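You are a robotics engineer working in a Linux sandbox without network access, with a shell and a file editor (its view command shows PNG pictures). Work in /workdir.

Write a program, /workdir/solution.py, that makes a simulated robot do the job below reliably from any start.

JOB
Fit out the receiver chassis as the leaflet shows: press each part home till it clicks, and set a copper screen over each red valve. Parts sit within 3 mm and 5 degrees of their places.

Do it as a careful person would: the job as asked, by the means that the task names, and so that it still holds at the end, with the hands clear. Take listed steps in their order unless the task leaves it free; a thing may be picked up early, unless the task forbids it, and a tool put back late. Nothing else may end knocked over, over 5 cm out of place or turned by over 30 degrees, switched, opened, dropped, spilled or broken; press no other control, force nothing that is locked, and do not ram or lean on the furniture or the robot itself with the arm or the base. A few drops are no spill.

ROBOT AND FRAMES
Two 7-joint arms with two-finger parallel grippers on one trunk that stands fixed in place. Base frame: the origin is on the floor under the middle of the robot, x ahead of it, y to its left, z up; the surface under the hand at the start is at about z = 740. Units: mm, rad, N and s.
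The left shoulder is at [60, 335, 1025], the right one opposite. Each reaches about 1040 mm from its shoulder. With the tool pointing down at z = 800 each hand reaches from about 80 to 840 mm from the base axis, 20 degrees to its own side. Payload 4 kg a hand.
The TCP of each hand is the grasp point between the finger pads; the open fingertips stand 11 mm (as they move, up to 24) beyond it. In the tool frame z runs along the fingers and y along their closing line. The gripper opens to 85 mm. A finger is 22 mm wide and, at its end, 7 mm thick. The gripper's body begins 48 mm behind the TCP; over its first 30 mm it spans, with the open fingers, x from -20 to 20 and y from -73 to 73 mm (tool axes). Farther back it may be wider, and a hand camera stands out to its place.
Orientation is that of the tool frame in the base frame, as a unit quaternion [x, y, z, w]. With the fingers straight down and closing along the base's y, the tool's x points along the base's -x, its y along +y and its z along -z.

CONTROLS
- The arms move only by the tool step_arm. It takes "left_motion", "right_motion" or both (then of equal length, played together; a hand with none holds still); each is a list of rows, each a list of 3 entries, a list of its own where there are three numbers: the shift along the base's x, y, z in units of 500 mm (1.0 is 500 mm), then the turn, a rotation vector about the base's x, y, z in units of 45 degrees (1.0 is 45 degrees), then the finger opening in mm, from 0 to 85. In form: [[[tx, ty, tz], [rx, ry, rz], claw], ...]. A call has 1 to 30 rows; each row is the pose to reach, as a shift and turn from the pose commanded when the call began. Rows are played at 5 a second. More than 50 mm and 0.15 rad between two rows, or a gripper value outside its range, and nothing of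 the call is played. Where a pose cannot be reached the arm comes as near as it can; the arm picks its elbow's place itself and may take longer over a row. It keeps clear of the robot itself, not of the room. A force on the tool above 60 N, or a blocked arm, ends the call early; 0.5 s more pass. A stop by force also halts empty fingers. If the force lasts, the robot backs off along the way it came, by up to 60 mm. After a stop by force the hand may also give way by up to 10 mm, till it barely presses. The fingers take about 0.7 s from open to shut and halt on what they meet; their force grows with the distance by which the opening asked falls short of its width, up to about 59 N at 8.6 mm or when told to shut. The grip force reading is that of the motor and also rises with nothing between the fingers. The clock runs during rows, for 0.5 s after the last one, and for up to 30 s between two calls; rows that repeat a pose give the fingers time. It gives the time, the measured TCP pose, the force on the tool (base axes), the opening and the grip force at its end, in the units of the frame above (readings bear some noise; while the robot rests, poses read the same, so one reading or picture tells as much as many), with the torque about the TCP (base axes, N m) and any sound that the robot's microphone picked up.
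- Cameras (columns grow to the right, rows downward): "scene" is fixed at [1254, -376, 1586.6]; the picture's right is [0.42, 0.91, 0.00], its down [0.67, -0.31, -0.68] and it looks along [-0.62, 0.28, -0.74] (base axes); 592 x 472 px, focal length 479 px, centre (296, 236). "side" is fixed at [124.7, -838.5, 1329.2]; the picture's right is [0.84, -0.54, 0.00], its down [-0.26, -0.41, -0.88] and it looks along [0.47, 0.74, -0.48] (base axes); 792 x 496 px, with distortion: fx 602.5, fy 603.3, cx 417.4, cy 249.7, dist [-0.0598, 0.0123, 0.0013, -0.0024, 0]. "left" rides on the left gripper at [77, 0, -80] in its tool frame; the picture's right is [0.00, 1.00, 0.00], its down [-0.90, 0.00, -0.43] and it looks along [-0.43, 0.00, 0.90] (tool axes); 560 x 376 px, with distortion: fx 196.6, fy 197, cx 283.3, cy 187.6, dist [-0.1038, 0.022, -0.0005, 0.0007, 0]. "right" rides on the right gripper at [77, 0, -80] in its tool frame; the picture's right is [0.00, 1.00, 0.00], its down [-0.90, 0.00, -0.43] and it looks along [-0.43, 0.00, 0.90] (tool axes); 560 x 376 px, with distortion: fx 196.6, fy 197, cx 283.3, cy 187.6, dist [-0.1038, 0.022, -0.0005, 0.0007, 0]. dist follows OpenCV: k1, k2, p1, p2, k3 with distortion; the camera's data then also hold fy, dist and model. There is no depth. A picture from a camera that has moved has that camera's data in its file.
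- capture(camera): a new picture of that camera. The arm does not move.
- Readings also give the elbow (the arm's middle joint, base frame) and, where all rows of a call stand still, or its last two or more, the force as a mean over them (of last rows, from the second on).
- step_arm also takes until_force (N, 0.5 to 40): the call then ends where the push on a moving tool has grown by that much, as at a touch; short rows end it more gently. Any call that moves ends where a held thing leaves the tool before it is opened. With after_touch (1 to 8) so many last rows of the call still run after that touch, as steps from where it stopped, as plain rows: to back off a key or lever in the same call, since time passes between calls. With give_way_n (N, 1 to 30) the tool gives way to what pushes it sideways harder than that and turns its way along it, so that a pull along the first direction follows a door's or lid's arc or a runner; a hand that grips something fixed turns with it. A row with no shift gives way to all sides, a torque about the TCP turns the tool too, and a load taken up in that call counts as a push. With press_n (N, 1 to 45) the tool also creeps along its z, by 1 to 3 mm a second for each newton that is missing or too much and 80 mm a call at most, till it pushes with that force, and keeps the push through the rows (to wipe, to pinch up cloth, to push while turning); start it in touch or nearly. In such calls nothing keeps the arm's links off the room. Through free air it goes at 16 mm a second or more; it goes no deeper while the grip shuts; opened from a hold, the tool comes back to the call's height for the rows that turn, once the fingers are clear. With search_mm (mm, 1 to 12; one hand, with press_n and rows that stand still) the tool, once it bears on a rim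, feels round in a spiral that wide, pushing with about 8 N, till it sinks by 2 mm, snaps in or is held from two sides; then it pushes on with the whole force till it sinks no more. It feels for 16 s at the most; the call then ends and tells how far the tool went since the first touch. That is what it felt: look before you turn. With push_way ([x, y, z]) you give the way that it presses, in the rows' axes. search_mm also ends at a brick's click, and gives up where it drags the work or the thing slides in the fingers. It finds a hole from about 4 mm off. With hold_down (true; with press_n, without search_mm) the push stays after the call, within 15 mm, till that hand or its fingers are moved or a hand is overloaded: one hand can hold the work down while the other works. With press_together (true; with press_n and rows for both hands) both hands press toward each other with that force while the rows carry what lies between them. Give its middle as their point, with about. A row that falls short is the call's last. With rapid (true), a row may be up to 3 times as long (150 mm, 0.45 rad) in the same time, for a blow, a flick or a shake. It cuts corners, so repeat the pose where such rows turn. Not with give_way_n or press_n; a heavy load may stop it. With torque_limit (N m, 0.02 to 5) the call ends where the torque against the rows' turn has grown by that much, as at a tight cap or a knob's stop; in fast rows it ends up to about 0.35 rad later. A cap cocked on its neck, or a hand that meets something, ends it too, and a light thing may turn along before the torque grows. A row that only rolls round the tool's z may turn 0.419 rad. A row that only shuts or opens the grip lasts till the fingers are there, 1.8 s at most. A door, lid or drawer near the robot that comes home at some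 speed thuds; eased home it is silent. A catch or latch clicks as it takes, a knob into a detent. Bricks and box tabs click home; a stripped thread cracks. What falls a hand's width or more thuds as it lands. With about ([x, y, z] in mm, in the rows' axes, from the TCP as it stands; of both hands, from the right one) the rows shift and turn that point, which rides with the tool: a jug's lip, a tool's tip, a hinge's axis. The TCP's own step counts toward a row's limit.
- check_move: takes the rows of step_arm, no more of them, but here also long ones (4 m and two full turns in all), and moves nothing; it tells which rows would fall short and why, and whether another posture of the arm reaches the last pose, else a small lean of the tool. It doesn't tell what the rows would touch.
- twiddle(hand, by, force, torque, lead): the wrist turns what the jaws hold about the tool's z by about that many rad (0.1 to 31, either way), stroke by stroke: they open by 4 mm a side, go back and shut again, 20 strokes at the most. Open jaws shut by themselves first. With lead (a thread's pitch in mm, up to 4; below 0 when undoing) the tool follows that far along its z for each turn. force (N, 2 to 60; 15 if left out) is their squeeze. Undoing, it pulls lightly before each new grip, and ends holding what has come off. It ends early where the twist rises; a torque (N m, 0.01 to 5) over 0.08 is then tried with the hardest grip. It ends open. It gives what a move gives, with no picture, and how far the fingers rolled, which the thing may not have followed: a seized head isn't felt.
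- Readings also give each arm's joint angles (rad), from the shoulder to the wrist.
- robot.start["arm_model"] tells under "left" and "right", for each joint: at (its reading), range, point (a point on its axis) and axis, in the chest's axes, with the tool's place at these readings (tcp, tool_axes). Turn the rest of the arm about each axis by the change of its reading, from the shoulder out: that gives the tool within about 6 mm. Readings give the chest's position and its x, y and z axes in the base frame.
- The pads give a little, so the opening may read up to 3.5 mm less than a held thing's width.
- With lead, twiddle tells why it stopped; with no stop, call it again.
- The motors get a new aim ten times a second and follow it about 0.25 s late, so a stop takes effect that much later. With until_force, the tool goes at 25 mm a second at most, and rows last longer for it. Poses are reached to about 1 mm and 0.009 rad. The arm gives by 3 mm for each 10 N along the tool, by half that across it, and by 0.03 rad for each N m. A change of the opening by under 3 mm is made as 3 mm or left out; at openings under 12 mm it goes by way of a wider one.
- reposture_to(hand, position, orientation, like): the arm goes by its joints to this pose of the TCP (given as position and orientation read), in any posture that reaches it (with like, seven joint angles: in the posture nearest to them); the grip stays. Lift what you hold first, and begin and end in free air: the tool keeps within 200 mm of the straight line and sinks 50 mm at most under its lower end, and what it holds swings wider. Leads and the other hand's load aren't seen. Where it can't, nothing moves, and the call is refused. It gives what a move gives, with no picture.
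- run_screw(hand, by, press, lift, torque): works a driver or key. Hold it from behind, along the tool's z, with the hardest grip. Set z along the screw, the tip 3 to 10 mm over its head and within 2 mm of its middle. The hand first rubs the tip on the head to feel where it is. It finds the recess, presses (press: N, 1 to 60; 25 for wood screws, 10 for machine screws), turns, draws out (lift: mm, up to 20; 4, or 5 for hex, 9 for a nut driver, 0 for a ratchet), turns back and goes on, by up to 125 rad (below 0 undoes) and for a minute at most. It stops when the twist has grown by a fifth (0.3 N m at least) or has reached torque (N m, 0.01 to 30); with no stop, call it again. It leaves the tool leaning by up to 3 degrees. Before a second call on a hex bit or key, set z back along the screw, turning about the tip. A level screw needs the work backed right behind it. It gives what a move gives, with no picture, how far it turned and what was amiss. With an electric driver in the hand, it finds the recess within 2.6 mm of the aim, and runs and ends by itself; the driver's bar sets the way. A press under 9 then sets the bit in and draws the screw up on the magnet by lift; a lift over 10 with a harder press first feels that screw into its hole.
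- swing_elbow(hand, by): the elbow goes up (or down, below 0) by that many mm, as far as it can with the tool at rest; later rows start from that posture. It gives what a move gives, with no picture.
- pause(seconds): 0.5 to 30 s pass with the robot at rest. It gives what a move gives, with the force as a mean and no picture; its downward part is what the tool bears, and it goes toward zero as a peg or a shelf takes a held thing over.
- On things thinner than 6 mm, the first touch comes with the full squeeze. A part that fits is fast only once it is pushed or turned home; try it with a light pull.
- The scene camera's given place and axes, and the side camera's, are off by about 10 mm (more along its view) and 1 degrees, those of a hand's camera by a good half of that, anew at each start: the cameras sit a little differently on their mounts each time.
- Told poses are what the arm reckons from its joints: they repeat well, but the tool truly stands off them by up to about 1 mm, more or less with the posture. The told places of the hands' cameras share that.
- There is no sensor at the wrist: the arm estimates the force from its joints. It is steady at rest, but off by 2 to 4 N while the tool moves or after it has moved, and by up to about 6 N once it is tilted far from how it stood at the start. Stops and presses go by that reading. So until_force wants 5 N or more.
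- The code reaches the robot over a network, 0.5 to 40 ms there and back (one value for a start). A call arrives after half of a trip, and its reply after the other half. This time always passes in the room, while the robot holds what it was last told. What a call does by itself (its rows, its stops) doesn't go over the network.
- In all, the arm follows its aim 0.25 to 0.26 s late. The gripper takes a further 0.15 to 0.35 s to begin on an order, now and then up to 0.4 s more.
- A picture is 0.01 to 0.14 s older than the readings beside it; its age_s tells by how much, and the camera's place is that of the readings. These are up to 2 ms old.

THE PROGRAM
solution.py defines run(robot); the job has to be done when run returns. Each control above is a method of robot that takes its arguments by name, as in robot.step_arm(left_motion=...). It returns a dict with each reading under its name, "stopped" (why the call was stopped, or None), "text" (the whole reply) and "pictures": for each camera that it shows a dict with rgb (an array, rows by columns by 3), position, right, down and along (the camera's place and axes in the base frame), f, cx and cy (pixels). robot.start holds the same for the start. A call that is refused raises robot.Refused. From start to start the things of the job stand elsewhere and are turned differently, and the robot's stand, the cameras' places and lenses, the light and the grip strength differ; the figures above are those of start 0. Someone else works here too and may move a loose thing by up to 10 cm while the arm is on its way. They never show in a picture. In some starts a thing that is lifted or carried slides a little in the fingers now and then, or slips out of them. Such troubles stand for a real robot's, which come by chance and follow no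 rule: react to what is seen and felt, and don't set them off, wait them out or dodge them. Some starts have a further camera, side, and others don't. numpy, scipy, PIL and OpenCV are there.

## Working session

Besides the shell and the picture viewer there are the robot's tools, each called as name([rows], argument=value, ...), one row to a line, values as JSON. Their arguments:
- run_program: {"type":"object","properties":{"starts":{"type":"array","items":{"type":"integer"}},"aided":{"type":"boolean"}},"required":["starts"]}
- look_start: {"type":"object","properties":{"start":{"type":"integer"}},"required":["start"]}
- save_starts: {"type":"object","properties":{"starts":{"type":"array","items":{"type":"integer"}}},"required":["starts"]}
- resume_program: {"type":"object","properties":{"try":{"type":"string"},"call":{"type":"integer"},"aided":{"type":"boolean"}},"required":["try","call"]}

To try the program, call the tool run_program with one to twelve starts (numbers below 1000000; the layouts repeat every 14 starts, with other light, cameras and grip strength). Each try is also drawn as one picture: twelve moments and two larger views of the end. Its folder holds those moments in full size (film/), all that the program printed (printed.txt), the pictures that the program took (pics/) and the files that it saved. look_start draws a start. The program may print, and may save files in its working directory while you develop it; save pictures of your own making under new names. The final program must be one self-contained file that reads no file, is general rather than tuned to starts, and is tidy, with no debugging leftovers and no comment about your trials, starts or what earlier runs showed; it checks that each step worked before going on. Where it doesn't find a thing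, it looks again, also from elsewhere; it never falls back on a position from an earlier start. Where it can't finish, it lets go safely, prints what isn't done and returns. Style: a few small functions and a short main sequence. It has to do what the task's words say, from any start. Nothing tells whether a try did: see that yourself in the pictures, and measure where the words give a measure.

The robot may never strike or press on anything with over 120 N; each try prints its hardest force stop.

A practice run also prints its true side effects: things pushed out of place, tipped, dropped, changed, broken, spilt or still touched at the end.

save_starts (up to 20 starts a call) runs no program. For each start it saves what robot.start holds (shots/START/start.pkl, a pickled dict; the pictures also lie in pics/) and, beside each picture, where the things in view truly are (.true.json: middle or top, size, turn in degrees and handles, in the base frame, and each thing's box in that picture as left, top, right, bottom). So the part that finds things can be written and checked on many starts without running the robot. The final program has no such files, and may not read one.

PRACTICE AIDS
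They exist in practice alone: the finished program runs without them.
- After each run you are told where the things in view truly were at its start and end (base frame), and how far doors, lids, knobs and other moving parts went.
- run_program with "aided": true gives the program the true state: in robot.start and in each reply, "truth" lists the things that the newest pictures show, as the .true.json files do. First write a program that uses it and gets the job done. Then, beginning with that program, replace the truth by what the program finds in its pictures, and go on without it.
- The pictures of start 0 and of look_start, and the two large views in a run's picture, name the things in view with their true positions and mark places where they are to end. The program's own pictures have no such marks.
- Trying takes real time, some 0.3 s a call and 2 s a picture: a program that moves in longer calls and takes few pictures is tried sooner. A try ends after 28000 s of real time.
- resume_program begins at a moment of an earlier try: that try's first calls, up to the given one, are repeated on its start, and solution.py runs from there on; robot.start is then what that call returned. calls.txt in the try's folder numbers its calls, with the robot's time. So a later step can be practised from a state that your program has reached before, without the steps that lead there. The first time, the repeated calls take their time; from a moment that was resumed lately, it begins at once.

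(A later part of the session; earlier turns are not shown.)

View /workdir/tmp/side0.png

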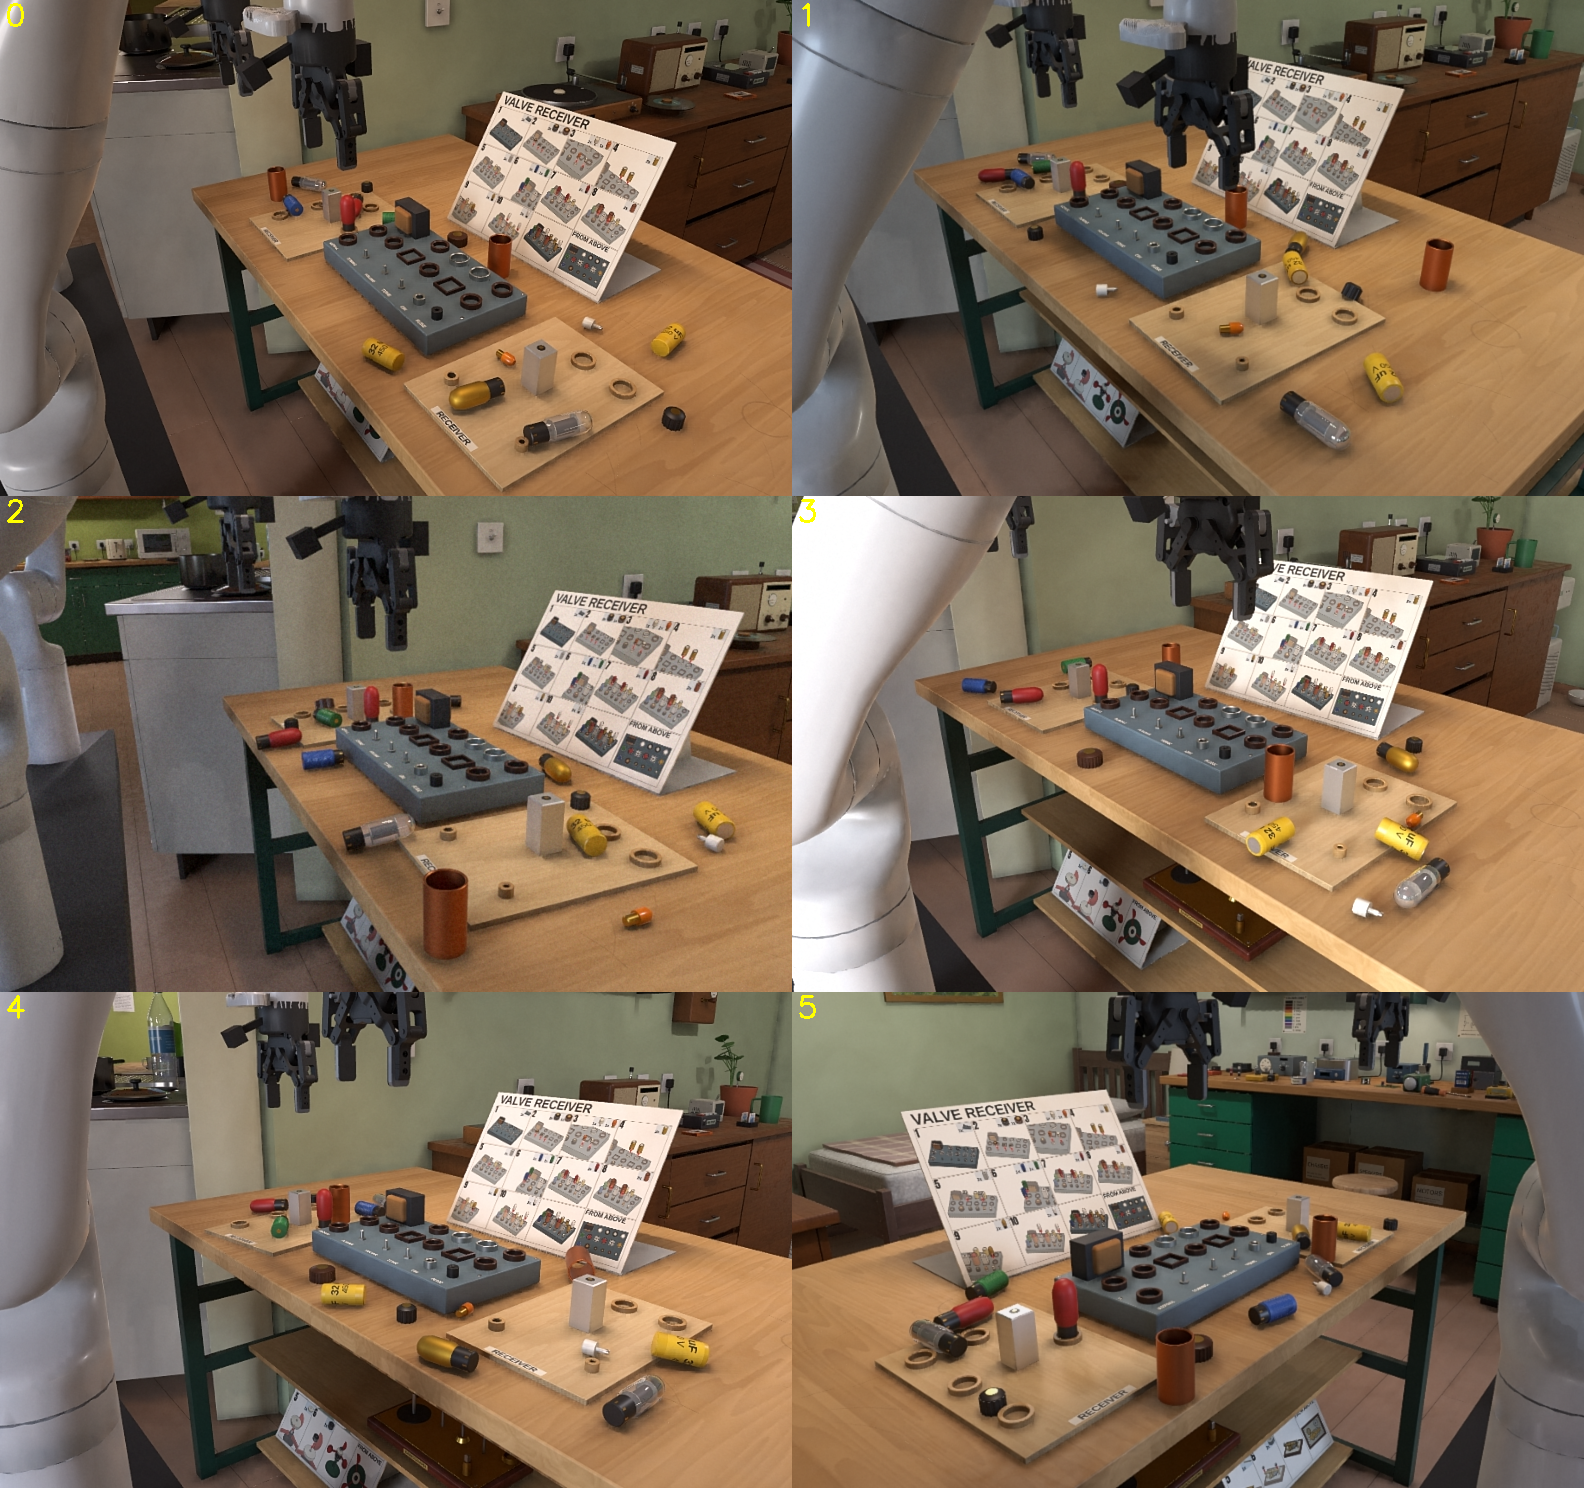

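View /workdir/tmp/side1.png

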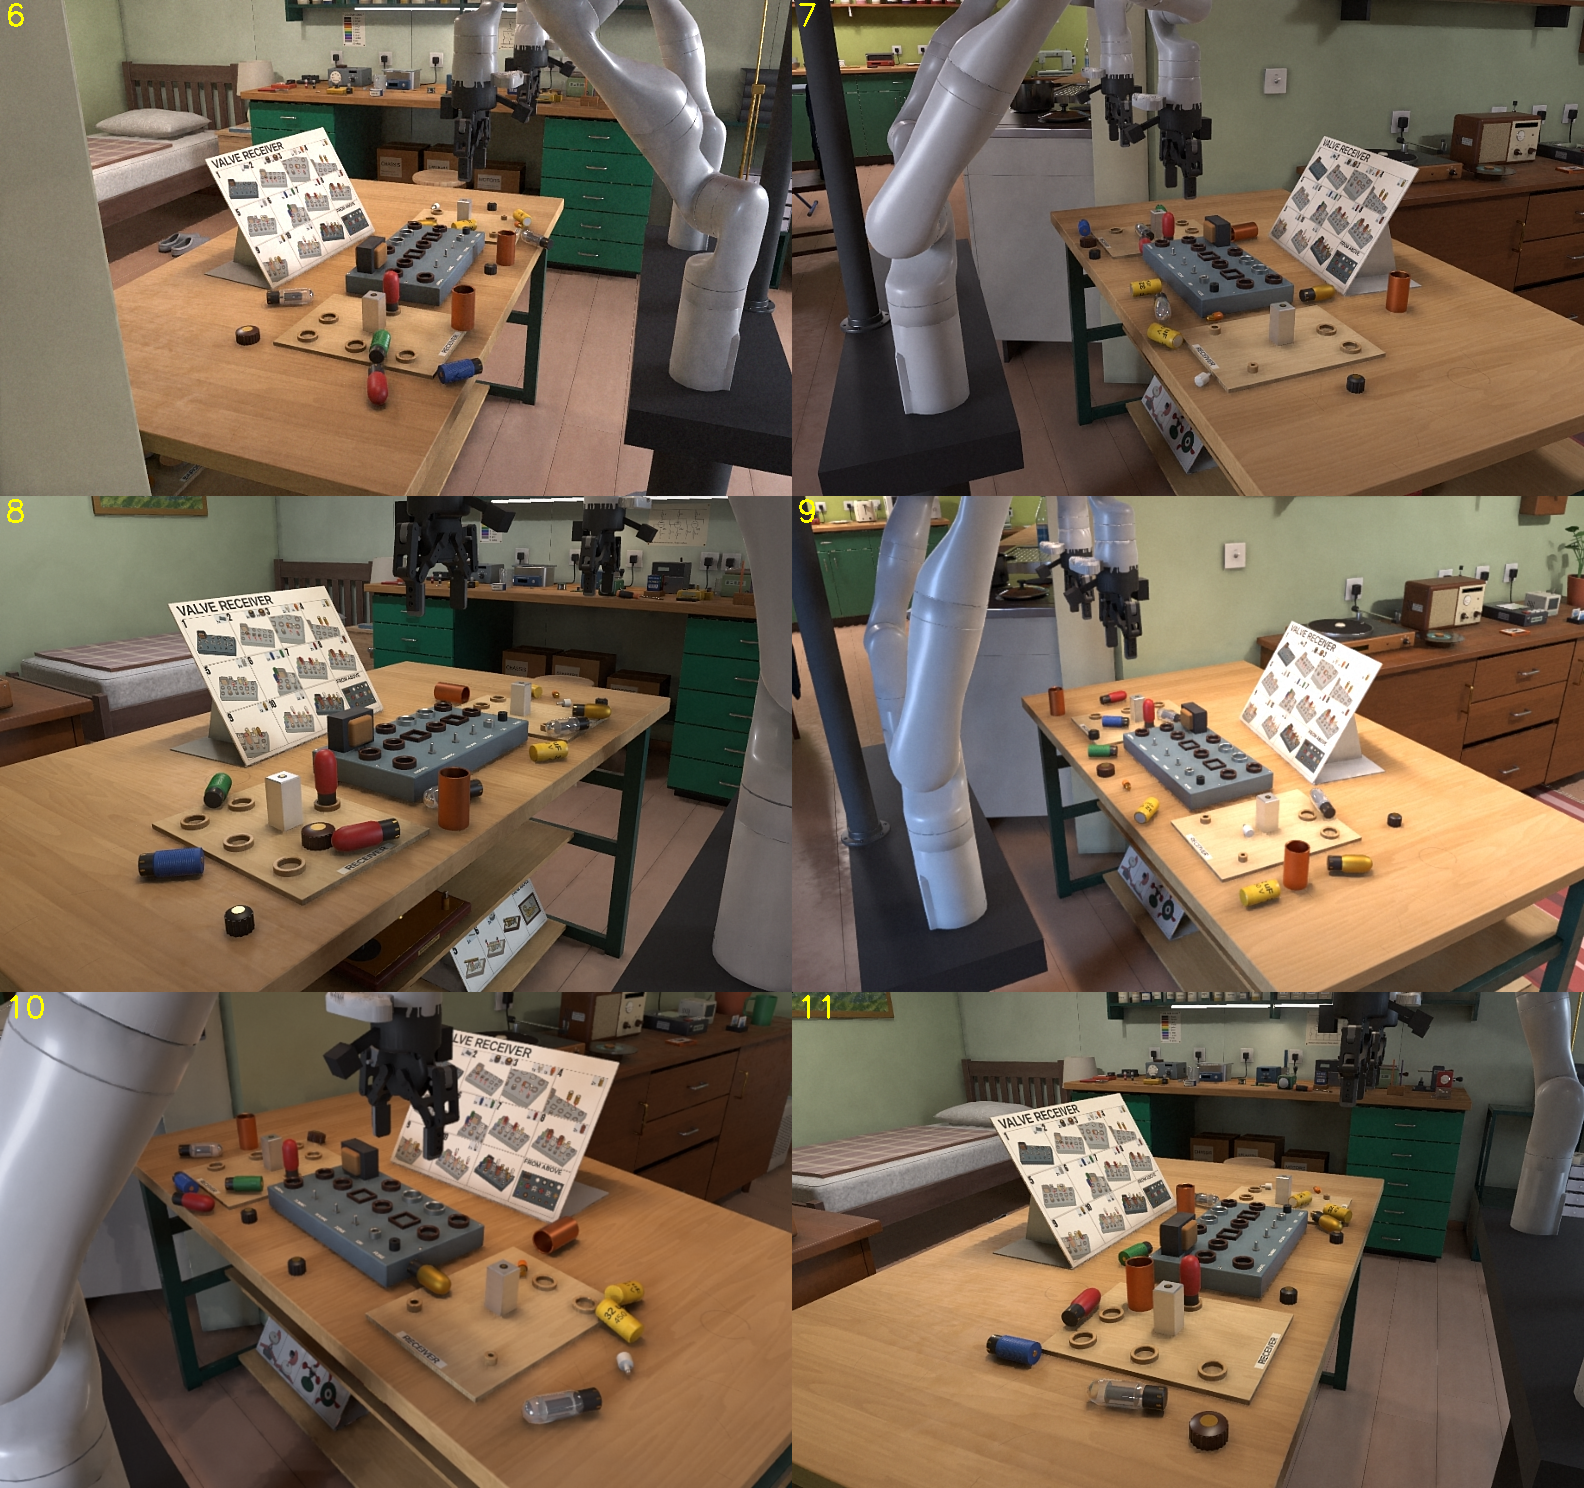

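View /workdir/tmp/side2.png

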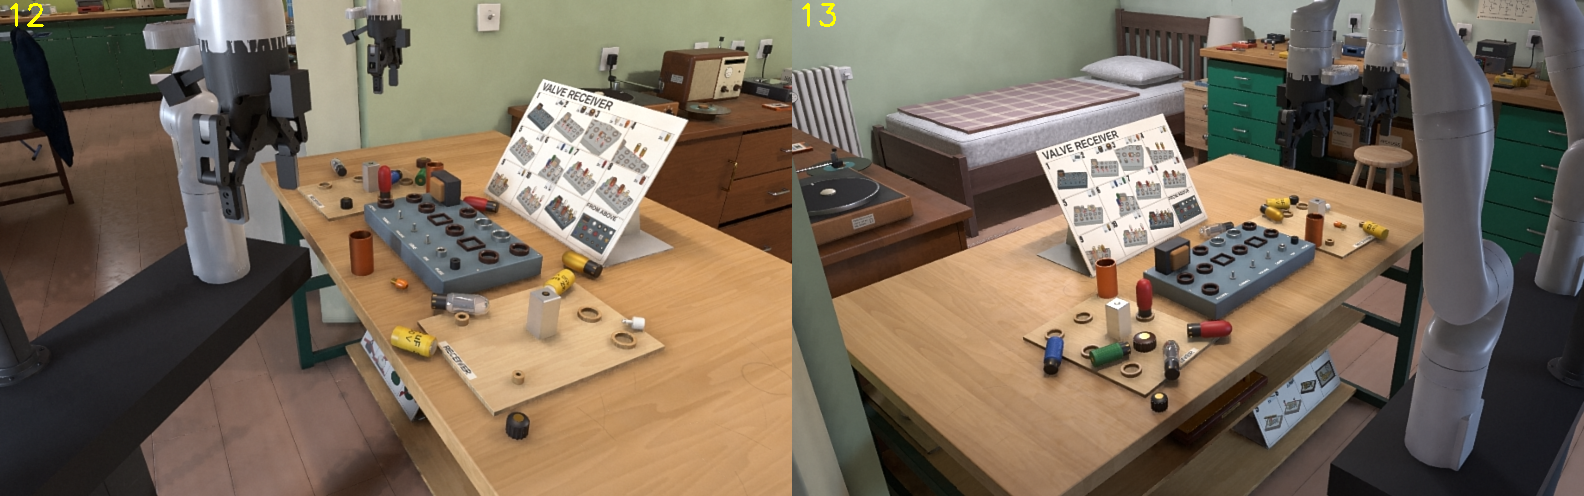

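save_starts(starts=[14,15,16,17,18,19,20,21,22,23,24,25,26,27,28,40,54,1001,50012,777777])

```text
shots/14: start.pkl, pics/000_scene.true.json, pics/000_right.true.json, pics/000_left.true.json, pics/000_side.true.json
shots/15: start.pkl, pics/000_scene.true.json, pics/000_right.true.json, pics/000_left.true.json, pics/000_side.true.json
shots/16: start.pkl, pics/000_scene.true.json, pics/000_right.true.json, pics/000_left.true.json, pics/000_side.true.json
shots/17: start.pkl, pics/000_scene.true.json, pics/000_right.true.json, pics/000_left.true.json, pics/000_side.true.json
shots/18: start.pkl, pics/000_scene.true.json, pics/000_right.true.json, pics/000_left.true.json, pics/000_side.true.json
shots/19: start.pkl, pics/000_scene.true.json, pics/000_right.true.json, pics/000_left.true.json, pics/000_side.true.json
shots/20: start.pkl, pics/000_scene.true.json, pics/000_right.true.json, pics/000_left.true.json, pics/000_side.true.json
shots/21: start.pkl, pics/000_scene.true.json, pics/000_right.true.json, pics/000_left.true.json, pics/000_side.true.json
shots/22: start.pkl, pics/000_scene.true.json, pics/000_right.true.json, pics/000_left.true.json, pics/000_side.true.json
shots/23: start.pkl, pics/000_scene.true.json, pics/000_right.true.json, pics/000_left.true.json, pics/000_side.true.json
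shots/24: start.pkl, pics/000_scene.true.json, pics/000_right.true.json, pics/000_left.true.json, pics/000_side.true.json
shots/25: start.pkl, pics/000_scene.true.json, pics/000_right.true.json, pics/000_left.true.json, pics/000_side.true.json
shots/26: start.pkl, pics/000_scene.true.json, pics/000_right.true.json, pics/000_left.true.json, pics/000_side.true.json
shots/27: start.pkl, pics/000_scene.true.json, pics/000_right.true.json, pics/000_left.true.json, pics/000_side.true.json
shots/28: start.pkl, pics/000_scene.true.json, pics/000_right.true.json, pics/000_left.true.json, pics/000_side.true.json
shots/40: start.pkl, pics/000_scene.true.json, pics/000_right.true.json, pics/000_left.true.json, pics/000_side.true.json
shots/54: start.pkl, pics/000_scene.true.json, pics/000_right.true.json, pics/000_left.true.json, pics/000_side.true.json
shots/1001: start.pkl, pics/000_scene.true.json, pics/000_right.true.json, pics/000_left.true.json, pics/000_side.true.json
shots/50012: start.pkl, pics/000_scene.true.json, pics/000_right.true.json, pics/000_left.true.json, pics/000_side.true.json
shots/777777: start.pkl, pics/000_scene.true.json, pics/000_right.true.json, pics/000_left.true.json, pics/000_side.true.json
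```

```bash
cd /workdir; python3 - <<'E'
import pickle, json, cv2, numpy as np, os
for i in sorted(map(int,os.listdir('shots'))):
    s=pickle.load(open(f'shots/{i}/start.pkl','rb'))
    T={}
    for c in s['pictures']:
        for t in json.load(open(f'shots/{i}/pics/000_{c}.true.json'))['things']:
            T[(t['name'],tuple(t['centre']))]=t
    print(i,i%14,list(s['pictures']),s['left_position'],s['left_orientation'],s['right_position'],s['right_orientation'],[T[k]['centre'] for k in sorted(T) if 'can' in k[0] or 'gold' in k[0]], s['pictures']['scene']['position'], s['pictures']['left']['f'],s['pictures']['left']['dist'])
E
```

```text
0 0 ['scene', 'right', 'left', 'side'] [424.8, 175.5, 1093.0] [0.0, 1.0, -0.001, 0.001] [414.6, -198.0, 1088.9] [0.001, 1.0, 0.0, 0.0] [[534.0, -353.0, 763.0], [627.0, -375.0, 782.0], [627.0, 275.0, 782.0]] [1254.  -376.  1586.6] 196.6 [-0.1038  0.022  -0.0005  0.0007  0.    ]
1 1 ['scene', 'right', 'left', 'side'] [515.2, 172.5, 1013.7] [0.001, 1.0, 0.0, 0.0] [490.9, -232.6, 1007.0] [0.001, 1.0, 0.0, 0.001] [[814.0, -92.0, 755.0], [613.0, -212.0, 782.0], [627.0, 425.0, 782.0]] [ 161.  1225.4 1684.1] 196.6 [-0.1038  0.022  -0.0005  0.0007  0.    ]
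2 2 ['scene', 'right', 'left', 'side'] [374.6, 34.5, 1053.0] [0.001, 1.0, 0.0, 0.001] [465.8, -280.0, 1013.1] [0.001, 1.0, 0.0, 0.0] [[811.0, -158.0, 755.0], [633.0, 282.0, 782.0], [639.0, -367.0, 782.0]] [ 263.4  743.9 1412.6] 196.6 [-0.1038  0.022  -0.0005  0.0007  0.    ]
3 3 ['scene', 'right', 'left', 'side'] [442.4, 126.7, 1084.3] [-0.001, 1.0, 0.0, 0.0] [452.6, -300.4, 1065.4] [0.0, 1.0, 0.0, 0.001] [[876.0, -300.0, 756.0], [670.0, 324.0, 782.0], [677.0, -325.0, 782.0]] [ 332.3 -783.1 2050. ] 196.6 [-0.1038  0.022  -0.0005  0.0007  0.    ]
4 4 ['scene', 'right', 'left', 'side'] [516.5, 169.1, 1016.5] [0.0, 1.0, 0.0, 0.0] [419.7, -188.6, 1080.9] [0.001, 1.0, 0.0, 0.001] [[494.0, -231.0, 755.0], [654.0, 390.0, 782.0], [701.0, -283.0, 782.0]] [1378.3  -29.3 1616.5] 196.6 [-0.1038  0.022  -0.0005  0.0007  0.    ]
5 5 ['scene', 'right', 'left', 'side'] [472.1, 269.5, 1067.8] [0.0, 1.0, 0.0, 0.0] [430.8, -158.9, 1083.3] [0.0, 1.0, 0.0, 0.0] [[581.0, -212.0, 764.0], [627.0, -275.0, 782.0], [627.0, 375.0, 782.0]] [ 143.5 1339.  1922.3] 196.6 [-0.1038  0.022  -0.0005  0.0007  0.    ]
6 6 ['scene', 'right', 'left', 'side'] [462.0, 285.6, 1040.7] [0.001, 1.0, -0.001, 0.0] [444.3, -117.4, 1075.6] [0.001, 1.0, 0.0, 0.0] [[713.0, -178.0, 764.0], [615.0, 365.0, 782.0], [628.0, -271.0, 782.0]] [1226.4 -391.2 1526.9] 196.6 [-0.1038  0.022  -0.0005  0.0007  0.    ]
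7 7 ['scene', 'right', 'left', 'side'] [506.9, 195.5, 1023.1] [0.001, 1.0, 0.0, 0.0] [496.7, -219.9, 1003.5] [0.001, 1.0, 0.0, 0.0] [[797.0, -230.0, 755.0], [627.0, -375.0, 782.0], [627.0, 275.0, 782.0]] [ 191.7 1073.2 1652. ] 196.6 [-0.1038  0.022  -0.0005  0.0007  0.    ]
8 8 ['scene', 'right', 'left', 'side'] [482.6, 249.9, 1031.1] [0.001, 1.0, 0.0, 0.0] [472.5, -268.8, 1017.9] [0.001, 1.0, 0.0, 0.0] [[492.0, -334.0, 763.0], [626.0, 392.0, 782.0], [627.0, -275.0, 782.0]] [ 206.1 -748.7 1988.3] 196.6 [-0.1038  0.022  -0.0005  0.0007  0.    ]
9 9 ['scene', 'right', 'left', 'side'] [488.2, 238.7, 1070.8] [0.001, 1.0, -0.001, 0.001] [427.4, -170.5, 1088.1] [0.001, 1.0, 0.0, 0.001] [[684.0, -548.0, 755.0], [630.0, -367.0, 782.0], [639.0, 276.0, 782.0]] [ 695.4 -889.4 2060.1] 196.6 [-0.1038  0.022  -0.0005  0.0007  0.    ]
10 10 ['scene', 'right', 'left', 'side'] [415.4, 196.2, 1085.5] [0.0, 1.0, 0.0, 0.001] [491.9, -230.8, 1018.7] [0.0, 1.0, 0.001, 0.0] [[587.0, -169.0, 763.0], [627.0, -275.0, 782.0], [627.0, 375.0, 782.0]] [ 278.  -745.4 2034.5] 196.6 [-0.1038  0.022  -0.0005  0.0007  0.    ]
11 11 ['scene', 'right', 'left', 'side'] [426.5, 171.7, 1062.3] [0.0, 1.0, 0.0, 0.0] [432.5, -157.3, 1055.8] [0.001, 1.0, 0.0, 0.001] [[493.0, -143.0, 758.0], [627.0, -275.0, 782.0], [627.0, 375.0, 782.0]] [ 435.3  700.7 1660.2] 196.6 [-0.1038  0.022  -0.0005  0.0007  0.    ]
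12 12 ['scene', 'right', 'left', 'side'] [205.8, 780.7, 1004.7] [0.0, 1.0, -0.001, 0.0] [372.9, 50.8, 1038.6] [-0.001, 1.0, 0.0, 0.0] [[679.0, 546.0, 755.0], [161.0, 780.0, 782.0], [638.0, 320.0, 782.0]] [ 537.2  -60.9 1734.2] 196.6 [-0.1038  0.022  -0.0005  0.0007  0.    ]
13 13 ['scene', 'right', 'left', 'side'] [428.0, 168.7, 1075.1] [0.0, 1.0, 0.001, 0.0] [440.9, -129.9, 1049.1] [0.0, 1.0, 0.0, 0.0] [[749.0, -207.0, 764.0], [638.0, -246.0, 782.0], [638.0, 439.0, 782.0]] [1227.   -42.2 1625.1] 196.6 [-0.1038  0.022  -0.0005  0.0007  0.    ]
14 0 ['scene', 'right', 'left', 'side'] [527.7, 129.9, 1027.1] [0.001, 1.0, 0.0, 0.0] [407.3, -213.0, 1090.0] [0.0, 1.0, 0.0, 0.0] [[534.0, -353.0, 763.0], [627.0, -375.0, 782.0], [627.0, 275.0, 782.0]] [  39.2 1059.4 1598.2] 196.6 [-0.1038  0.022  -0.0005  0.0007  0.    ]
15 1 ['scene', 'right', 'left', 'side'] [443.3, 121.5, 1088.6] [0.002, 1.0, 0.0, 0.0] [486.0, -244.0, 1037.1] [0.001, 1.0, 0.0, 0.002] [[814.0, -92.0, 755.0], [613.0, -212.0, 782.0], [627.0, 425.0, 782.0]] [1191.5  267.4 1797.4] 196.6 [-0.1038  0.022  -0.0005  0.0007  0.    ]
16 2 ['scene', 'right', 'left', 'side'] [444.9, 114.5, 1063.8] [0.002, 1.0, -0.001, 0.0] [463.5, -283.7, 1104.4] [0.001, 1.0, 0.0, 0.001] [[811.0, -158.0, 755.0], [633.0, 282.0, 782.0], [639.0, -367.0, 782.0]] [1088.5 -277.  1725.5] 196.6 [-0.1038  0.022  -0.0005  0.0007  0.    ]
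17 3 ['scene', 'right', 'left', 'side'] [532.3, 108.9, 1018.2] [0.0, 1.0, 0.0, 0.0] [454.1, -298.6, 1099.5] [0.001, 1.0, 0.0, 0.001] [[876.0, -300.0, 756.0], [670.0, 324.0, 782.0], [677.0, -325.0, 782.0]] [ 920.7 -725.7 1635.8] 196.6 [-0.1038  0.022  -0.0005  0.0007  0.    ]
18 4 ['scene', 'right', 'left', 'side'] [512.8, 263.6, 1025.7] [0.0, 1.0, 0.0, 0.0] [419.6, -187.8, 1102.8] [0.0, 1.0, 0.001, 0.001] [[494.0, -231.0, 755.0], [654.0, 390.0, 782.0], [701.0, -283.0, 782.0]] [ 963.3 -465.5 1741.6] 196.6 [-0.1038  0.022  -0.0005  0.0007  0.    ]
19 5 ['scene', 'right', 'left', 'side'] [490.3, 234.6, 1008.5] [0.0, 1.0, 0.0, 0.0] [414.4, -198.8, 1086.7] [-0.003, 1.0, -0.001, 0.002] [[581.0, -212.0, 764.0], [627.0, -275.0, 782.0], [627.0, 375.0, 782.0]] [ 116.3 -682.9 1418.1] 196.6 [-0.1038  0.022  -0.0005  0.0007  0.    ]
20 6 ['scene', 'right', 'left', 'side'] [468.4, 275.7, 1014.6] [0.0, 1.0, 0.0, 0.0] [529.1, -122.2, 1027.2] [0.0, 1.0, 0.001, 0.0] [[713.0, -178.0, 764.0], [615.0, 365.0, 782.0], [628.0, -271.0, 782.0]] [ 166.6  834.9 1477.7] 196.6 [-0.1038  0.022  -0.0005  0.0007  0.    ]
21 7 ['scene', 'right', 'left', 'side'] [439.2, 136.2, 1064.0] [0.001, 1.0, 0.0, 0.0] [461.5, -287.2, 1038.7] [0.001, 1.0, 0.0, 0.0] [[797.0, -230.0, 755.0], [627.0, -375.0, 782.0], [627.0, 275.0, 782.0]] [ 268.  1132.2 1592.6] 196.6 [-0.1038  0.022  -0.0005  0.0007  0.    ]
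22 8 ['scene', 'right', 'left', 'side'] [417.9, 191.9, 1102.4] [0.0, 1.0, -0.001, 0.001] [425.5, -174.0, 1097.0] [0.0, 1.0, 0.0, 0.0] [[492.0, -334.0, 763.0], [626.0, 392.0, 782.0], [627.0, -275.0, 782.0]] [  95.6  756.2 1502.4] 196.6 [-0.1038  0.022  -0.0005  0.0007  0.    ]
23 9 ['scene', 'right', 'left', 'side'] [487.5, 239.6, 1022.9] [0.0, 1.0, 0.0, 0.0] [477.4, -260.8, 1005.0] [0.001, 1.0, -0.001, 0.001] [[684.0, -548.0, 755.0], [630.0, -367.0, 782.0], [639.0, 276.0, 782.0]] [1284.4  129.9 1690.9] 196.6 [-0.1038  0.022  -0.0005  0.0007  0.    ]
24 10 ['scene', 'right', 'left', 'side'] [497.6, 218.7, 1064.2] [0.0, 1.0, 0.0, 0.0] [474.0, -266.0, 1005.6] [0.0, 1.0, 0.0, 0.001] [[587.0, -169.0, 763.0], [627.0, -275.0, 782.0], [627.0, 375.0, 782.0]] [ 378.7 -533.3 1770.6] 196.6 [-0.1038  0.022  -0.0005  0.0007  0.    ]
25 11 ['scene', 'right', 'left', 'side'] [442.9, 123.6, 1099.4] [0.0, 1.0, 0.0, 0.0] [419.0, -189.2, 1091.0] [-0.001, 1.0, 0.002, -0.001] [[493.0, -143.0, 758.0], [627.0, -275.0, 782.0], [627.0, 375.0, 782.0]] [ 334.1  765.  1564.4] 196.6 [-0.1038  0.022  -0.0005  0.0007  0.    ]
26 12 ['scene', 'right', 'left', 'side'] [207.0, 781.5, 1029.9] [0.0, 1.0, 0.0, 0.0] [376.0, 4.3, 1066.1] [-0.001, 1.0, 0.0, 0.0] [[679.0, 546.0, 755.0], [161.0, 780.0, 782.0], [638.0, 320.0, 782.0]] [ 574.6 -238.8 1557.7] 196.6 [-0.1038  0.022  -0.0005  0.0007  0.    ]
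27 13 ['scene', 'right', 'left', 'side'] [538.8, 300.2, 1001.1] [0.0, 1.0, 0.0, 0.001] [437.1, -143.5, 1066.9] [0.001, 1.0, 0.001, 0.001] [[749.0, -207.0, 764.0], [638.0, -246.0, 782.0], [638.0, 439.0, 782.0]] [  50.8 -543.1 1952.7] 196.6 [-0.1038  0.022  -0.0005  0.0007  0.    ]
28 0 ['scene', 'right', 'left', 'side'] [442.3, 124.6, 1099.8] [0.001, 1.0, 0.0, 0.0] [425.9, -175.4, 1064.8] [0.001, 1.0, 0.001, 0.001] [[534.0, -353.0, 763.0], [627.0, -375.0, 782.0], [627.0, 275.0, 782.0]] [ 328.4 -838.1 1477. ] 196.6 [-0.1038  0.022  -0.0005  0.0007  0.    ]
40 12 ['scene', 'right', 'left', 'side'] [166.5, 662.8, 1094.6] [0.001, 1.0, 0.0, -0.001] [371.5, 60.4, 1059.2] [0.0, 1.0, 0.001, 0.0] [[679.0, 546.0, 755.0], [161.0, 780.0, 782.0], [638.0, 320.0, 782.0]] [-390.3  918.2 1531.3] 196.6 [-0.1038  0.022  -0.0005  0.0007  0.    ]
54 12 ['scene', 'right', 'left', 'side'] [167.4, 662.6, 1109.1] [0.0, 1.0, 0.0, 0.0] [369.3, 72.1, 1016.3] [0.0, 1.0, 0.0, 0.0] [[679.0, 546.0, 755.0], [161.0, 780.0, 782.0], [638.0, 320.0, 782.0]] [ 733.9 -487.2 1755.1] 196.6 [-0.1038  0.022  -0.0005  0.0007  0.    ]
1001 7 ['scene', 'right', 'left', 'side'] [444.2, 119.3, 1066.6] [0.0, 1.0, -0.001, -0.001] [492.0, -230.3, 1032.6] [0.0, 1.0, 0.0, 0.0] [[797.0, -229.0, 755.0], [627.0, -375.0, 782.0], [627.0, 275.0, 782.0]] [ 259.3 -819.4 1500.6] 196.6 [-0.1038  0.022  -0.0005  0.0007  0.    ]
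50012 4 ['scene', 'right', 'left', 'side'] [431.8, 157.7, 1080.1] [0.001, 1.0, 0.0, 0.0] [509.6, -191.0, 1032.4] [0.003, 1.0, 0.002, 0.0] [[494.0, -232.0, 755.0], [655.0, 390.0, 782.0], [701.0, -283.0, 782.0]] [1203.  -290.7 1699. ] 196.6 [-0.1038  0.022  -0.0005  0.0007  0.    ]
777777 7 ['scene', 'right', 'left', 'side'] [430.2, 162.6, 1059.1] [0.0, 1.0, 0.0, 0.0] [476.2, -261.7, 1058.7] [0.001, 1.0, 0.0, 0.0] [[797.0, -230.0, 755.0], [627.0, -375.0, 782.0], [627.0, 275.0, 782.0]] [ 181.4 -812.7 1461.1] 196.6 [-0.1038  0.022  -0.0005  0.0007  0.    ]
```

```bash
cd /workdir; cat > solution.py <<'E'
import numpy as np, pickle
from scipy.spatial.transform import Rotation as Rot
DOWN = Rot.from_quat([0,1,0,0])
def run(robot):
    st = dict(robot.start)
    log=[]
    def go(hand,p,R,claw=85):
        nonlocal st
        p0=np.array(st[hand+'_position']);R0=Rot.from_quat(st[hand+'_orientation'])
        d=np.array(p)-p0; w=(R*R0.inv()).as_rotvec()
        n=int(max(np.linalg.norm(d)/40,np.linalg.norm(w)/0.12))+1
        rows=[[list(d*(i+1)/n/500),list(w*(i+1)/n/(np.pi/4)),claw] for i in range(n)]
        r=robot.step_arm(**{hand+'_motion':rows})
        print(r['text']); print({k:type(v) for k,v in r.items()}, list(r['pictures']))
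        st=r
        return r
    def snap(hand):
        r=robot.capture(camera=hand)
        print(r['text'], list(r))
        log.append(r)
    print([m for m in dir(robot) if not m.startswith('_')])
    go('left',[425,400,1093],DOWN)
    go('right',[640,-50,1000],DOWN); snap('right')
    go('right',[640,-50,900],DOWN); snap('right')
    go('right',[640,-130,860],DOWN); snap('right')
    go('right',[640,30,880],DOWN); snap('right')
    tilt=Rot.from_rotvec([0,-np.radians(35),0])*DOWN
    for y,z,x in [(100,960,830),(0,960,830),(-110,960,830),(-110,900,800),(0,900,800),(100,900,800)]:
        go('right',[x,y-40,z],tilt); snap('right')
    r=robot.check_move(right_motion=[[[1,0,0],[0,0,0],85]])
    print(r)
    pickle.dump(log,open('log.pkl','wb'))
E
```

```text
(no output)
```

run_program(starts=[0], aided=true)

```text
start 0: the program ran to its end; ended at 17 s after 22 calls; force stops 0; side effects: none; picture: runs/003_start0/film.png
truly, at the start (base frame, mm): copper screen middle [576.0, 466.0, 777.0], turned 17.0 degrees; copper screen middle [790.0, -95.0, 777.0], turned -154.0 degrees; green coil middle [731.0, 169.0, 763.0], turned -134.0 degrees; blue coil middle [570.0, 367.0, 763.0], turned 173.0 degrees; red valve middle [682.0, 275.0, 763.0], turned -1.0 degrees; red valve middle [627.0, 200.0, 790.0], turned -90.0 degrees; gold valve middle [534.0, -353.0, 763.0], turned -11.0 degrees; clear valve middle [661.0, 476.0, 755.0], turned 126.0 degrees; clear valve middle [585.0, -462.0, 763.0], turned 108.0 degrees; square filter can middle [627.0, 275.0, 782.0], turned -90.0 degrees; square filter can middle [627.0, -375.0, 782.0], turned -90.0 degrees; smoothing capacitor middle [869.0, -417.0, 755.0], turned 11.0 degrees; smoothing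 capacitor middle [477.0, -201.0, 755.0], turned 108.0 degrees; large knob middle [797.0, 44.0, 751.0], turned 148.0 degrees; small knob middle [766.0, 373.0, 759.0], turned -175.0 degrees; small knob middle [735.0, -527.0, 751.0], turned -36.0 degrees
truly, at the end (base frame, mm): copper screen middle [576.0, 466.0, 777.0], turned 17.0 degrees; copper screen middle [790.0, -95.0, 777.0], turned -154.0 degrees; green coil middle [731.0, 169.0, 763.0], turned -134.0 degrees; blue coil middle [570.0, 367.0, 763.0], turned 173.0 degrees; red valve middle [682.0, 275.0, 763.0], turned -1.0 degrees; red valve middle [627.0, 200.0, 790.0], turned -90.0 degrees; gold valve middle [534.0, -353.0, 763.0], turned -11.0 degrees; clear valve middle [661.0, 476.0, 755.0], turned 126.0 degrees; clear valve middle [585.0, -462.0, 763.0], turned 108.0 degrees; square filter can middle [627.0, 275.0, 782.0], turned -90.0 degrees; square filter can middle [627.0, -375.0, 782.0], turned -90.0 degrees; smoothing capacitor middle [869.0, -417.0, 755.0], turned 11.0 degrees; smoothing capacitor middle [477.0, -201.0, 755.0], turned 108.0 degrees; large knob middle [797.0, 44.0, 751.0], turned 148.0 degrees; small knob middle [766.0, 373.0, 759.0], turned -175.0 degrees; small knob middle [735.0, -527.0, 751.0], turned -36.0 degrees
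om here)', 'right hand would fall short': 'row 1 (row 1: joint 4 at its end (1 is at the shoulder); short by 451.0 mm and 0.0 rad; no clear posture reaches the last pose from here)', 'truth': [{'name': 'copper screen', 'centre': [576.0, 466.0, 777.0], 'size': [42.0, 42.0, 74.0], 'yaw': 17.0, 'tilt': 0, 'foot_top_z': [740.0, 814.0]}, {'name': 'copper screen', 'centre': [790.0, -95.0, 777.0], 'size': [42.0, 42.0, 74.0], 'yaw': -154.0, 'tilt': 0, 'foot_top_z': [740.0, 814.0]}, {'name': 'green coil', 'centre': [731.0, 169.0, 763.0], 'size': [30.0, 30.0, 68.0], 'yaw': -134.0, 'tilt': 90, 'foot_top_z': [748.0, 778.0]}, {'name': 'blue coil', 'centre': [570.0, 367.0, 763.0], 'size': [30.0, 30.0, 68.0], 'yaw': 173.0, 'tilt': 90, 'foot_top_z': [748.0, 778.0]}, {'name': 'red valve', 'centre': [682.0, 275.0, 763.0], 'size': [31.0, 31.0, 84.0], 'yaw': -1.0, 'tilt': 90, 'foot_top_z': [748.0, 779.0]}, {'name': 'red valve', 'centre': [627.0, 200.0, 790.0], 'size': [31.0, 31.0, 84.0], 'yaw': -90.0, 'tilt': 0, 'foot_top_z': [748.0, 832.0]}, {'name': 'gold valve', 'centre': [534.0, -353.0, 763.0], 'size': [31.0, 31.0, 78.0], 'yaw': -11.0, 'tilt': 90, 'foot_top_z': [748.0, 779.0]}, {'name': 'clear valve', 'centre': [661.0, 476.0, 755.0], 'size': [31.0, 31.0, 92.0], 'yaw': 126.0, 'tilt': 90, 'foot_top_z': [740.0, 771.0]}, {'name': 'clear valve', 'centre': [585.0, -462.0, 763.0], 'size': [31.0, 31.0, 92.0], 'yaw': 108.0, 'tilt': 90, 'foot_top_z': [748.0, 779.0]}, {'name': 'square filter can', 'centre': [627.0, 275.0, 782.0], 'size': [32.0, 32.0, 68.0], 'yaw': -90.0, 'tilt': 0, 'foot_top_z': [748.0, 816.0]}, {'name': 'square filter can', 'centre': [627.0, -375.0, 782.0], 'size': [32.0, 32.0, 68.0], 'yaw': -90.0, 'tilt': 0, 'foot_top_z': [748.0, 816.0]}, {'name': 'smoothing capacitor', 'centre':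 [869.0, -417.0, 755.0], 'size': [30.0, 30.0, 62.0], 'yaw': 11.0, 'tilt': 90, 'foot_top_z': [740.0, 770.0]}, {'name': 'smoothing capacitor', 'centre': [477.0, -201.0, 755.0], 'size': [30.0, 30.0, 62.0], 'yaw': 108.0, 'tilt': 90, 'foot_top_z': [740.0, 770.0]}, {'name': 'large knob', 'centre': [797.0, 44.0, 751.0], 'size': [42.0, 42.0, 22.0], 'yaw': 148.0, 'tilt': 0, 'foot_top_z': [740.0, 762.0]}, {'name': 'small knob', 'centre': [766.0, 373.0, 759.0], 'size': [28.0, 28.0, 22.0], 'yaw': -175.0, 'tilt': 0, 'foot_top_z': [748.0, 770.0]}, {'name': 'small knob', 'centre': [735.0, -527.0, 751.0], 'size': [28.0, 28.0, 22.0], 'yaw': -36.0, 'tilt': 0, 'foot_top_z': [740.0, 762.0]}], 'pictures': {}}
```

```bash
cd /workdir; ls -R runs/003_start0 | head -120; cat runs/003_start0/calls.txt; cut -c1-600 runs/003_start0/printed.txt | head -70
```

```text
runs/003_start0:
calls.txt
film
film.png
log.pkl
pics
printed.txt
solution.py

runs/003_start0/film:
00_0s.png
01_0s.png
02_5s.png
03_5s.png
04_5s.png
05_11s.png
06_11s.png
07_17s.png
08_17s.png
09_17s.png
10_17s.png
11_17s.png

runs/003_start0/pics:
000_left.json
000_left.png
000_right.json
000_right.png
000_scene.json
000_scene.png
000_side.json
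000_side.png
003_right.json
003_right.png
006_right.json
006_right.png
008_right.json
008_right.png
010_right.json
010_right.png
012_right.json
012_right.png
015_right.json
015_right.png
017_right.json
017_right.png
019_right.json
019_right.png
021_right.json
021_right.png
024_right.json
024_right.png
1 2.0 s step_arm
2 4.2 s step_arm
3 4.2 s capture
4 5.4 s step_arm
5 5.4 s capture
6 6.6 s step_arm
7 6.6 s capture
8 8.1 s step_arm
9 8.1 s capture
10 9.9 s step_arm
11 9.9 s capture
12 11.3 s step_arm
13 11.3 s capture
14 13.2 s step_arm
15 13.2 s capture
16 14.9 s step_arm
17 14.9 s capture
18 16.1 s step_arm
19 16.2 s capture
20 17.3 s step_arm
21 17.3 s capture
22 17.3 s check_move
['Refused', 'start']
time_s: 2.0
left_position: [424.7, 400.1, 1093.3]
left_orientation: [0.001, 1.0, -0.002, 0.001]
left_wrist_force: [0.7, -0.2, -0.7]
left_wrist_torque: [0.04, 0.24, 0.25]
left_grip_width: 85.0
left_finger_force: 0.0
left_joint angles: [-1.021, 0.29, -1.093, 1.529, 0.253, 1.478, 3.065]
left_elbow: [112.1, 432.0, 1430.0]
right_position: [414.6, -198.2, 1088.8]
right_orientation: [0.001, 1.0, 0.0, 0.0]
right_wrist_force: [0.2, -0.2, 0.6]
right_wrist_torque: [0.01, 0.04, 0.01]
right_grip_width: 85.0
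right_finger_force: 0.1
right_joint angles: [-0.522, 0.382, -1.255, 1.518, 0.363, 1.503, 2.403]
right_elbow: [185.8, -414.0, 1417.0]
left joints allow a turn about the tool's z of: [0.698, -6.283]
chest position: [0.1, 0.0, 1025.0]
chest axes: [[1.0, 0.0, 0.0], [0.0, 1.0, 0.0001], [0.0, -0.0001, 1.0]]
{'stopped': <class 'NoneType'>, 'text': <class 'str'>, 'time_s': <class 'float'>, 'left_position': <class 'list'>, 'left_orientation': <class 'list'>, 'left_wrist_force': <class 'list'>, 'left_wrist_torque': <class 'list'>, 'left_grip_width': <class 'float'>, 'left_finger_force': <class 'float'>, 'left_joint angles': <class 'list'>, 'left_elbow': <class 'list'>, 'right_position': <class 'list'>, 'right_orientation': <class 'list'>, 'right_wrist_force': <class 'list'>, 'right_wrist_torque': <class 'list'>, 'right_grip_width': <class 'float'>, 'right_finger_force': <class 'float'>, 'right_joint 
time_s: 4.2
left_position: [424.6, 400.0, 1093.1]
left_orientation: [0.0, 1.0, 0.0, 0.001]
left_wrist_force: [-0.3, 0.5, -0.8]
left_wrist_torque: [0.02, 0.13, 0.19]
left_grip_width: 85.0
left_finger_force: 0.1
left_joint angles: [-1.014, 0.286, -1.087, 1.529, 0.255, 1.478, 3.063]
left_elbow: [113.0, 431.1, 1430.0]
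right_position: [640.8, -49.5, 999.6]
right_orientation: [0.002, 1.0, 0.0, -0.003]
right_wrist_force: [0.6, -0.4, 1.3]
right_wrist_torque: [-0.05, 0.0, -0.02]
right_grip_width: 85.0
right_finger_force: 0.0
right_joint angles: [0.257, 1.014, -0.887, 0.55, 0.728, 1.745, 2.459]
right_elbow: [405.0, -247.9, 1251.1]
right joints allow a turn about the tool's z of: [5.76, -0.698]
chest position: [0.1, 0.1, 1025.0]
chest axes: [[1.0, 0.0, -0.0001], [0.0, 1.0, 0.0], [0.0001, 0.0, 1.0]]
{'stopped': <class 'NoneType'>, 'text': <class 'str'>, 'time_s': <class 'float'>, 'left_position': <class 'list'>, 'left_orientation': <class 'list'>, 'left_wrist_force': <class 'list'>, 'left_wrist_torque': <class 'list'>, 'left_grip_width': <class 'float'>, 'left_finger_force': <class 'float'>, 'left_joint angles': <class 'list'>, 'left_elbow': <class 'list'>, 'right_position': <class 'list'>, 'right_orientation': <class 'list'>, 'right_wrist_force': <class 'list'>, 'right_wrist_torque': <class 'list'>, 'right_grip_width': <class 'float'>, 'right_finger_force': <class 'float'>, 'right_joint 
taken ['stopped', 'text', 'taken', 'truth', 'pictures']
time_s: 5.4
left_position: [424.6, 400.0, 1093.1]
left_orientation: [0.0, 1.0, 0.0, 0.0]
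left_wrist_force: [0.4, 0.2, -0.3]
left_wrist_torque: [0.02, 0.2, 0.18]
left_grip_width: 85.0
left_finger_force: 0.0
left_joint angles: [-1.014, 0.288, -1.087, 1.529, 0.255, 1.478, 3.063]
left_elbow: [112.8, 431.9, 1430.2]
right_position: [639.7, -50.7, 900.3]
right_orientation: [-0.002, 1.0, -0.001, 0.004]
right_wrist_force: [0.7, 0.3, 1.3]
right_wrist_torque: [-0.18, 0.03, -0.05]
right_grip_width: 85.0
right_finger_force: 0.0
right_joint angles: [0.166, 1.065, -0.897, 0.848, 0.763, 1.48, 2.351]
right_elbow: [422.1, -277.1, 1233.1]
right joints allow a turn about the tool's z of: [5.934, -0.698]
chest position: [0.1, 0.1, 1025.0]
chest axes: [[1.0, 0.0, 0.0], [0.0, 1.0, 0.0], [0.0, 0.0, 1.0]]
{'stopped': <class 'NoneType'>, 'text': <class 'str'>, 'time_s': <class 'float'>, 'left_position': <class 'list'>, 'left_orientation': <class 'list'>, 'left_wrist_force': <class 'list'>, 'left_wrist_torque': <class 'list'>, 'left_grip_width': <class 'float'>, 'left_finger_force': <class 'float'>, 'left_joint angles': <class 'list'>, 'left_elbow': <class 'list'>, 'right_position': <class 'list'>, 'right_orientation': <class 'list'>, 'right_wrist_force': <class 'list'>, 'right_wrist_torque': <class 'list'>, 'right_grip_width': <class 'float'>, 'right_finger_force': <class 'float'>, 'right_joint 
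taken ['stopped', 'text', 'taken', 'truth', 'pictures']
time_s: 6.6
left_position: [424.6, 400.1, 1093.1]
left_orientation: [0.0, 1.0, 0.0, 0.0]
left_wrist_force: [0.1, -0.3, -0.2]
```

View /workdir/runs/003_start0/film.png

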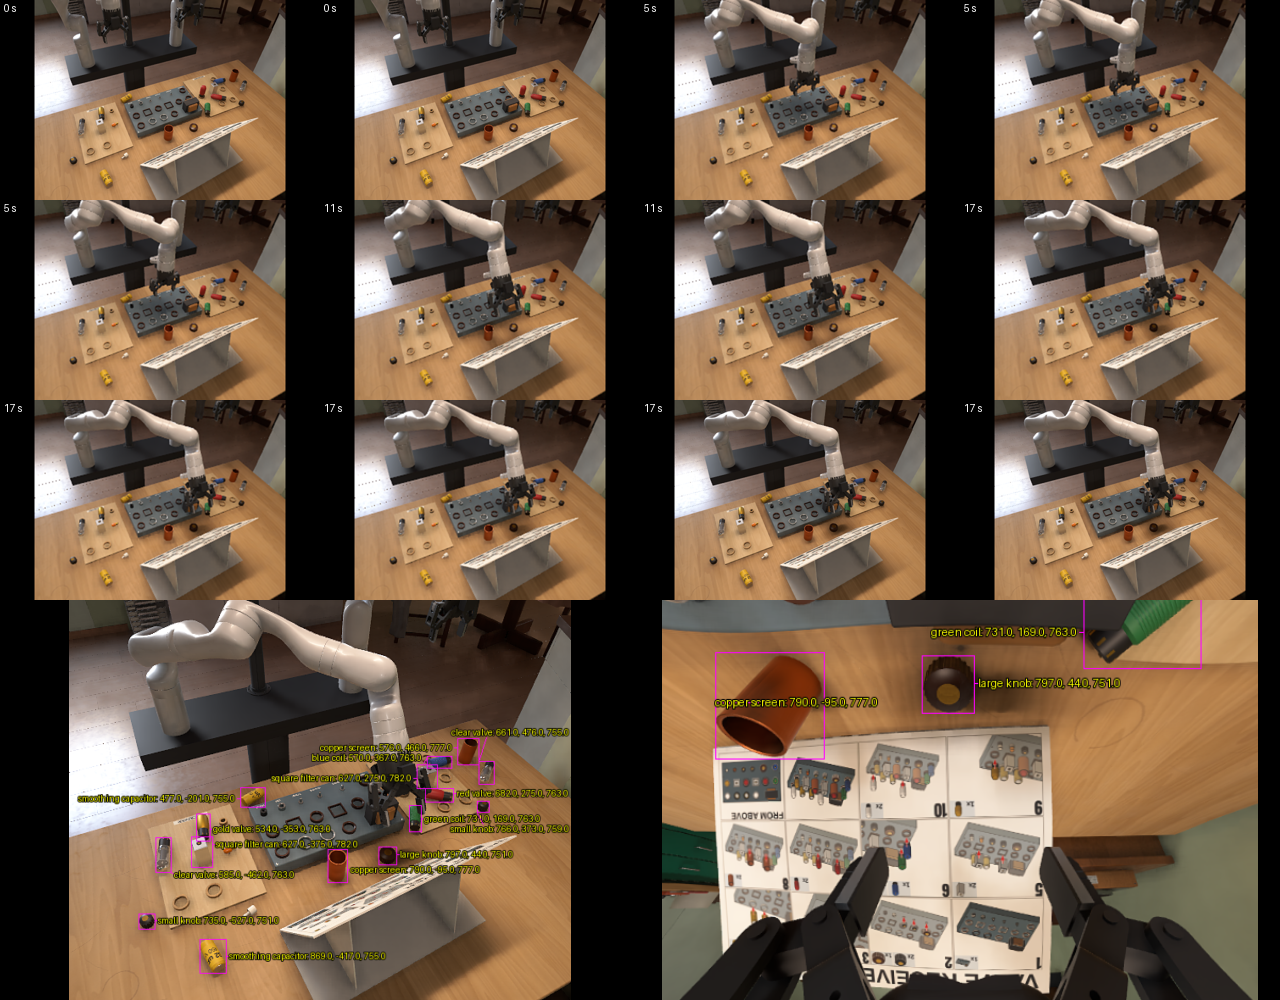

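```bash
cd /workdir; python3 - <<'E'
import pickle, cv2, numpy as np
L=pickle.load(open('runs/003_start0/log.pkl','rb'))
ims=[cv2.resize(r['pictures']['right']['rgb'][::-1,::-1,::-1],None,fx=1.6,fy=1.6,interpolation=cv2.INTER_CUBIC) for r in L]
cv2.imwrite('tmp/a.png',np.vstack([np.hstack(ims[0:2]),np.hstack(ims[2:4])]))
ims=[cv2.resize(r['pictures']['right']['rgb'][::-1,::-1,::-1][0:270,80:480],None,fx=2.4,fy=2.4,interpolation=cv2.INTER_CUBIC) for r in L]
cv2.imwrite('tmp/b.png',np.vstack([np.hstack(ims[4:6]),np.hstack(ims[6:8]),np.hstack(ims[8:10])]))
E
```

```text
(no output)
```

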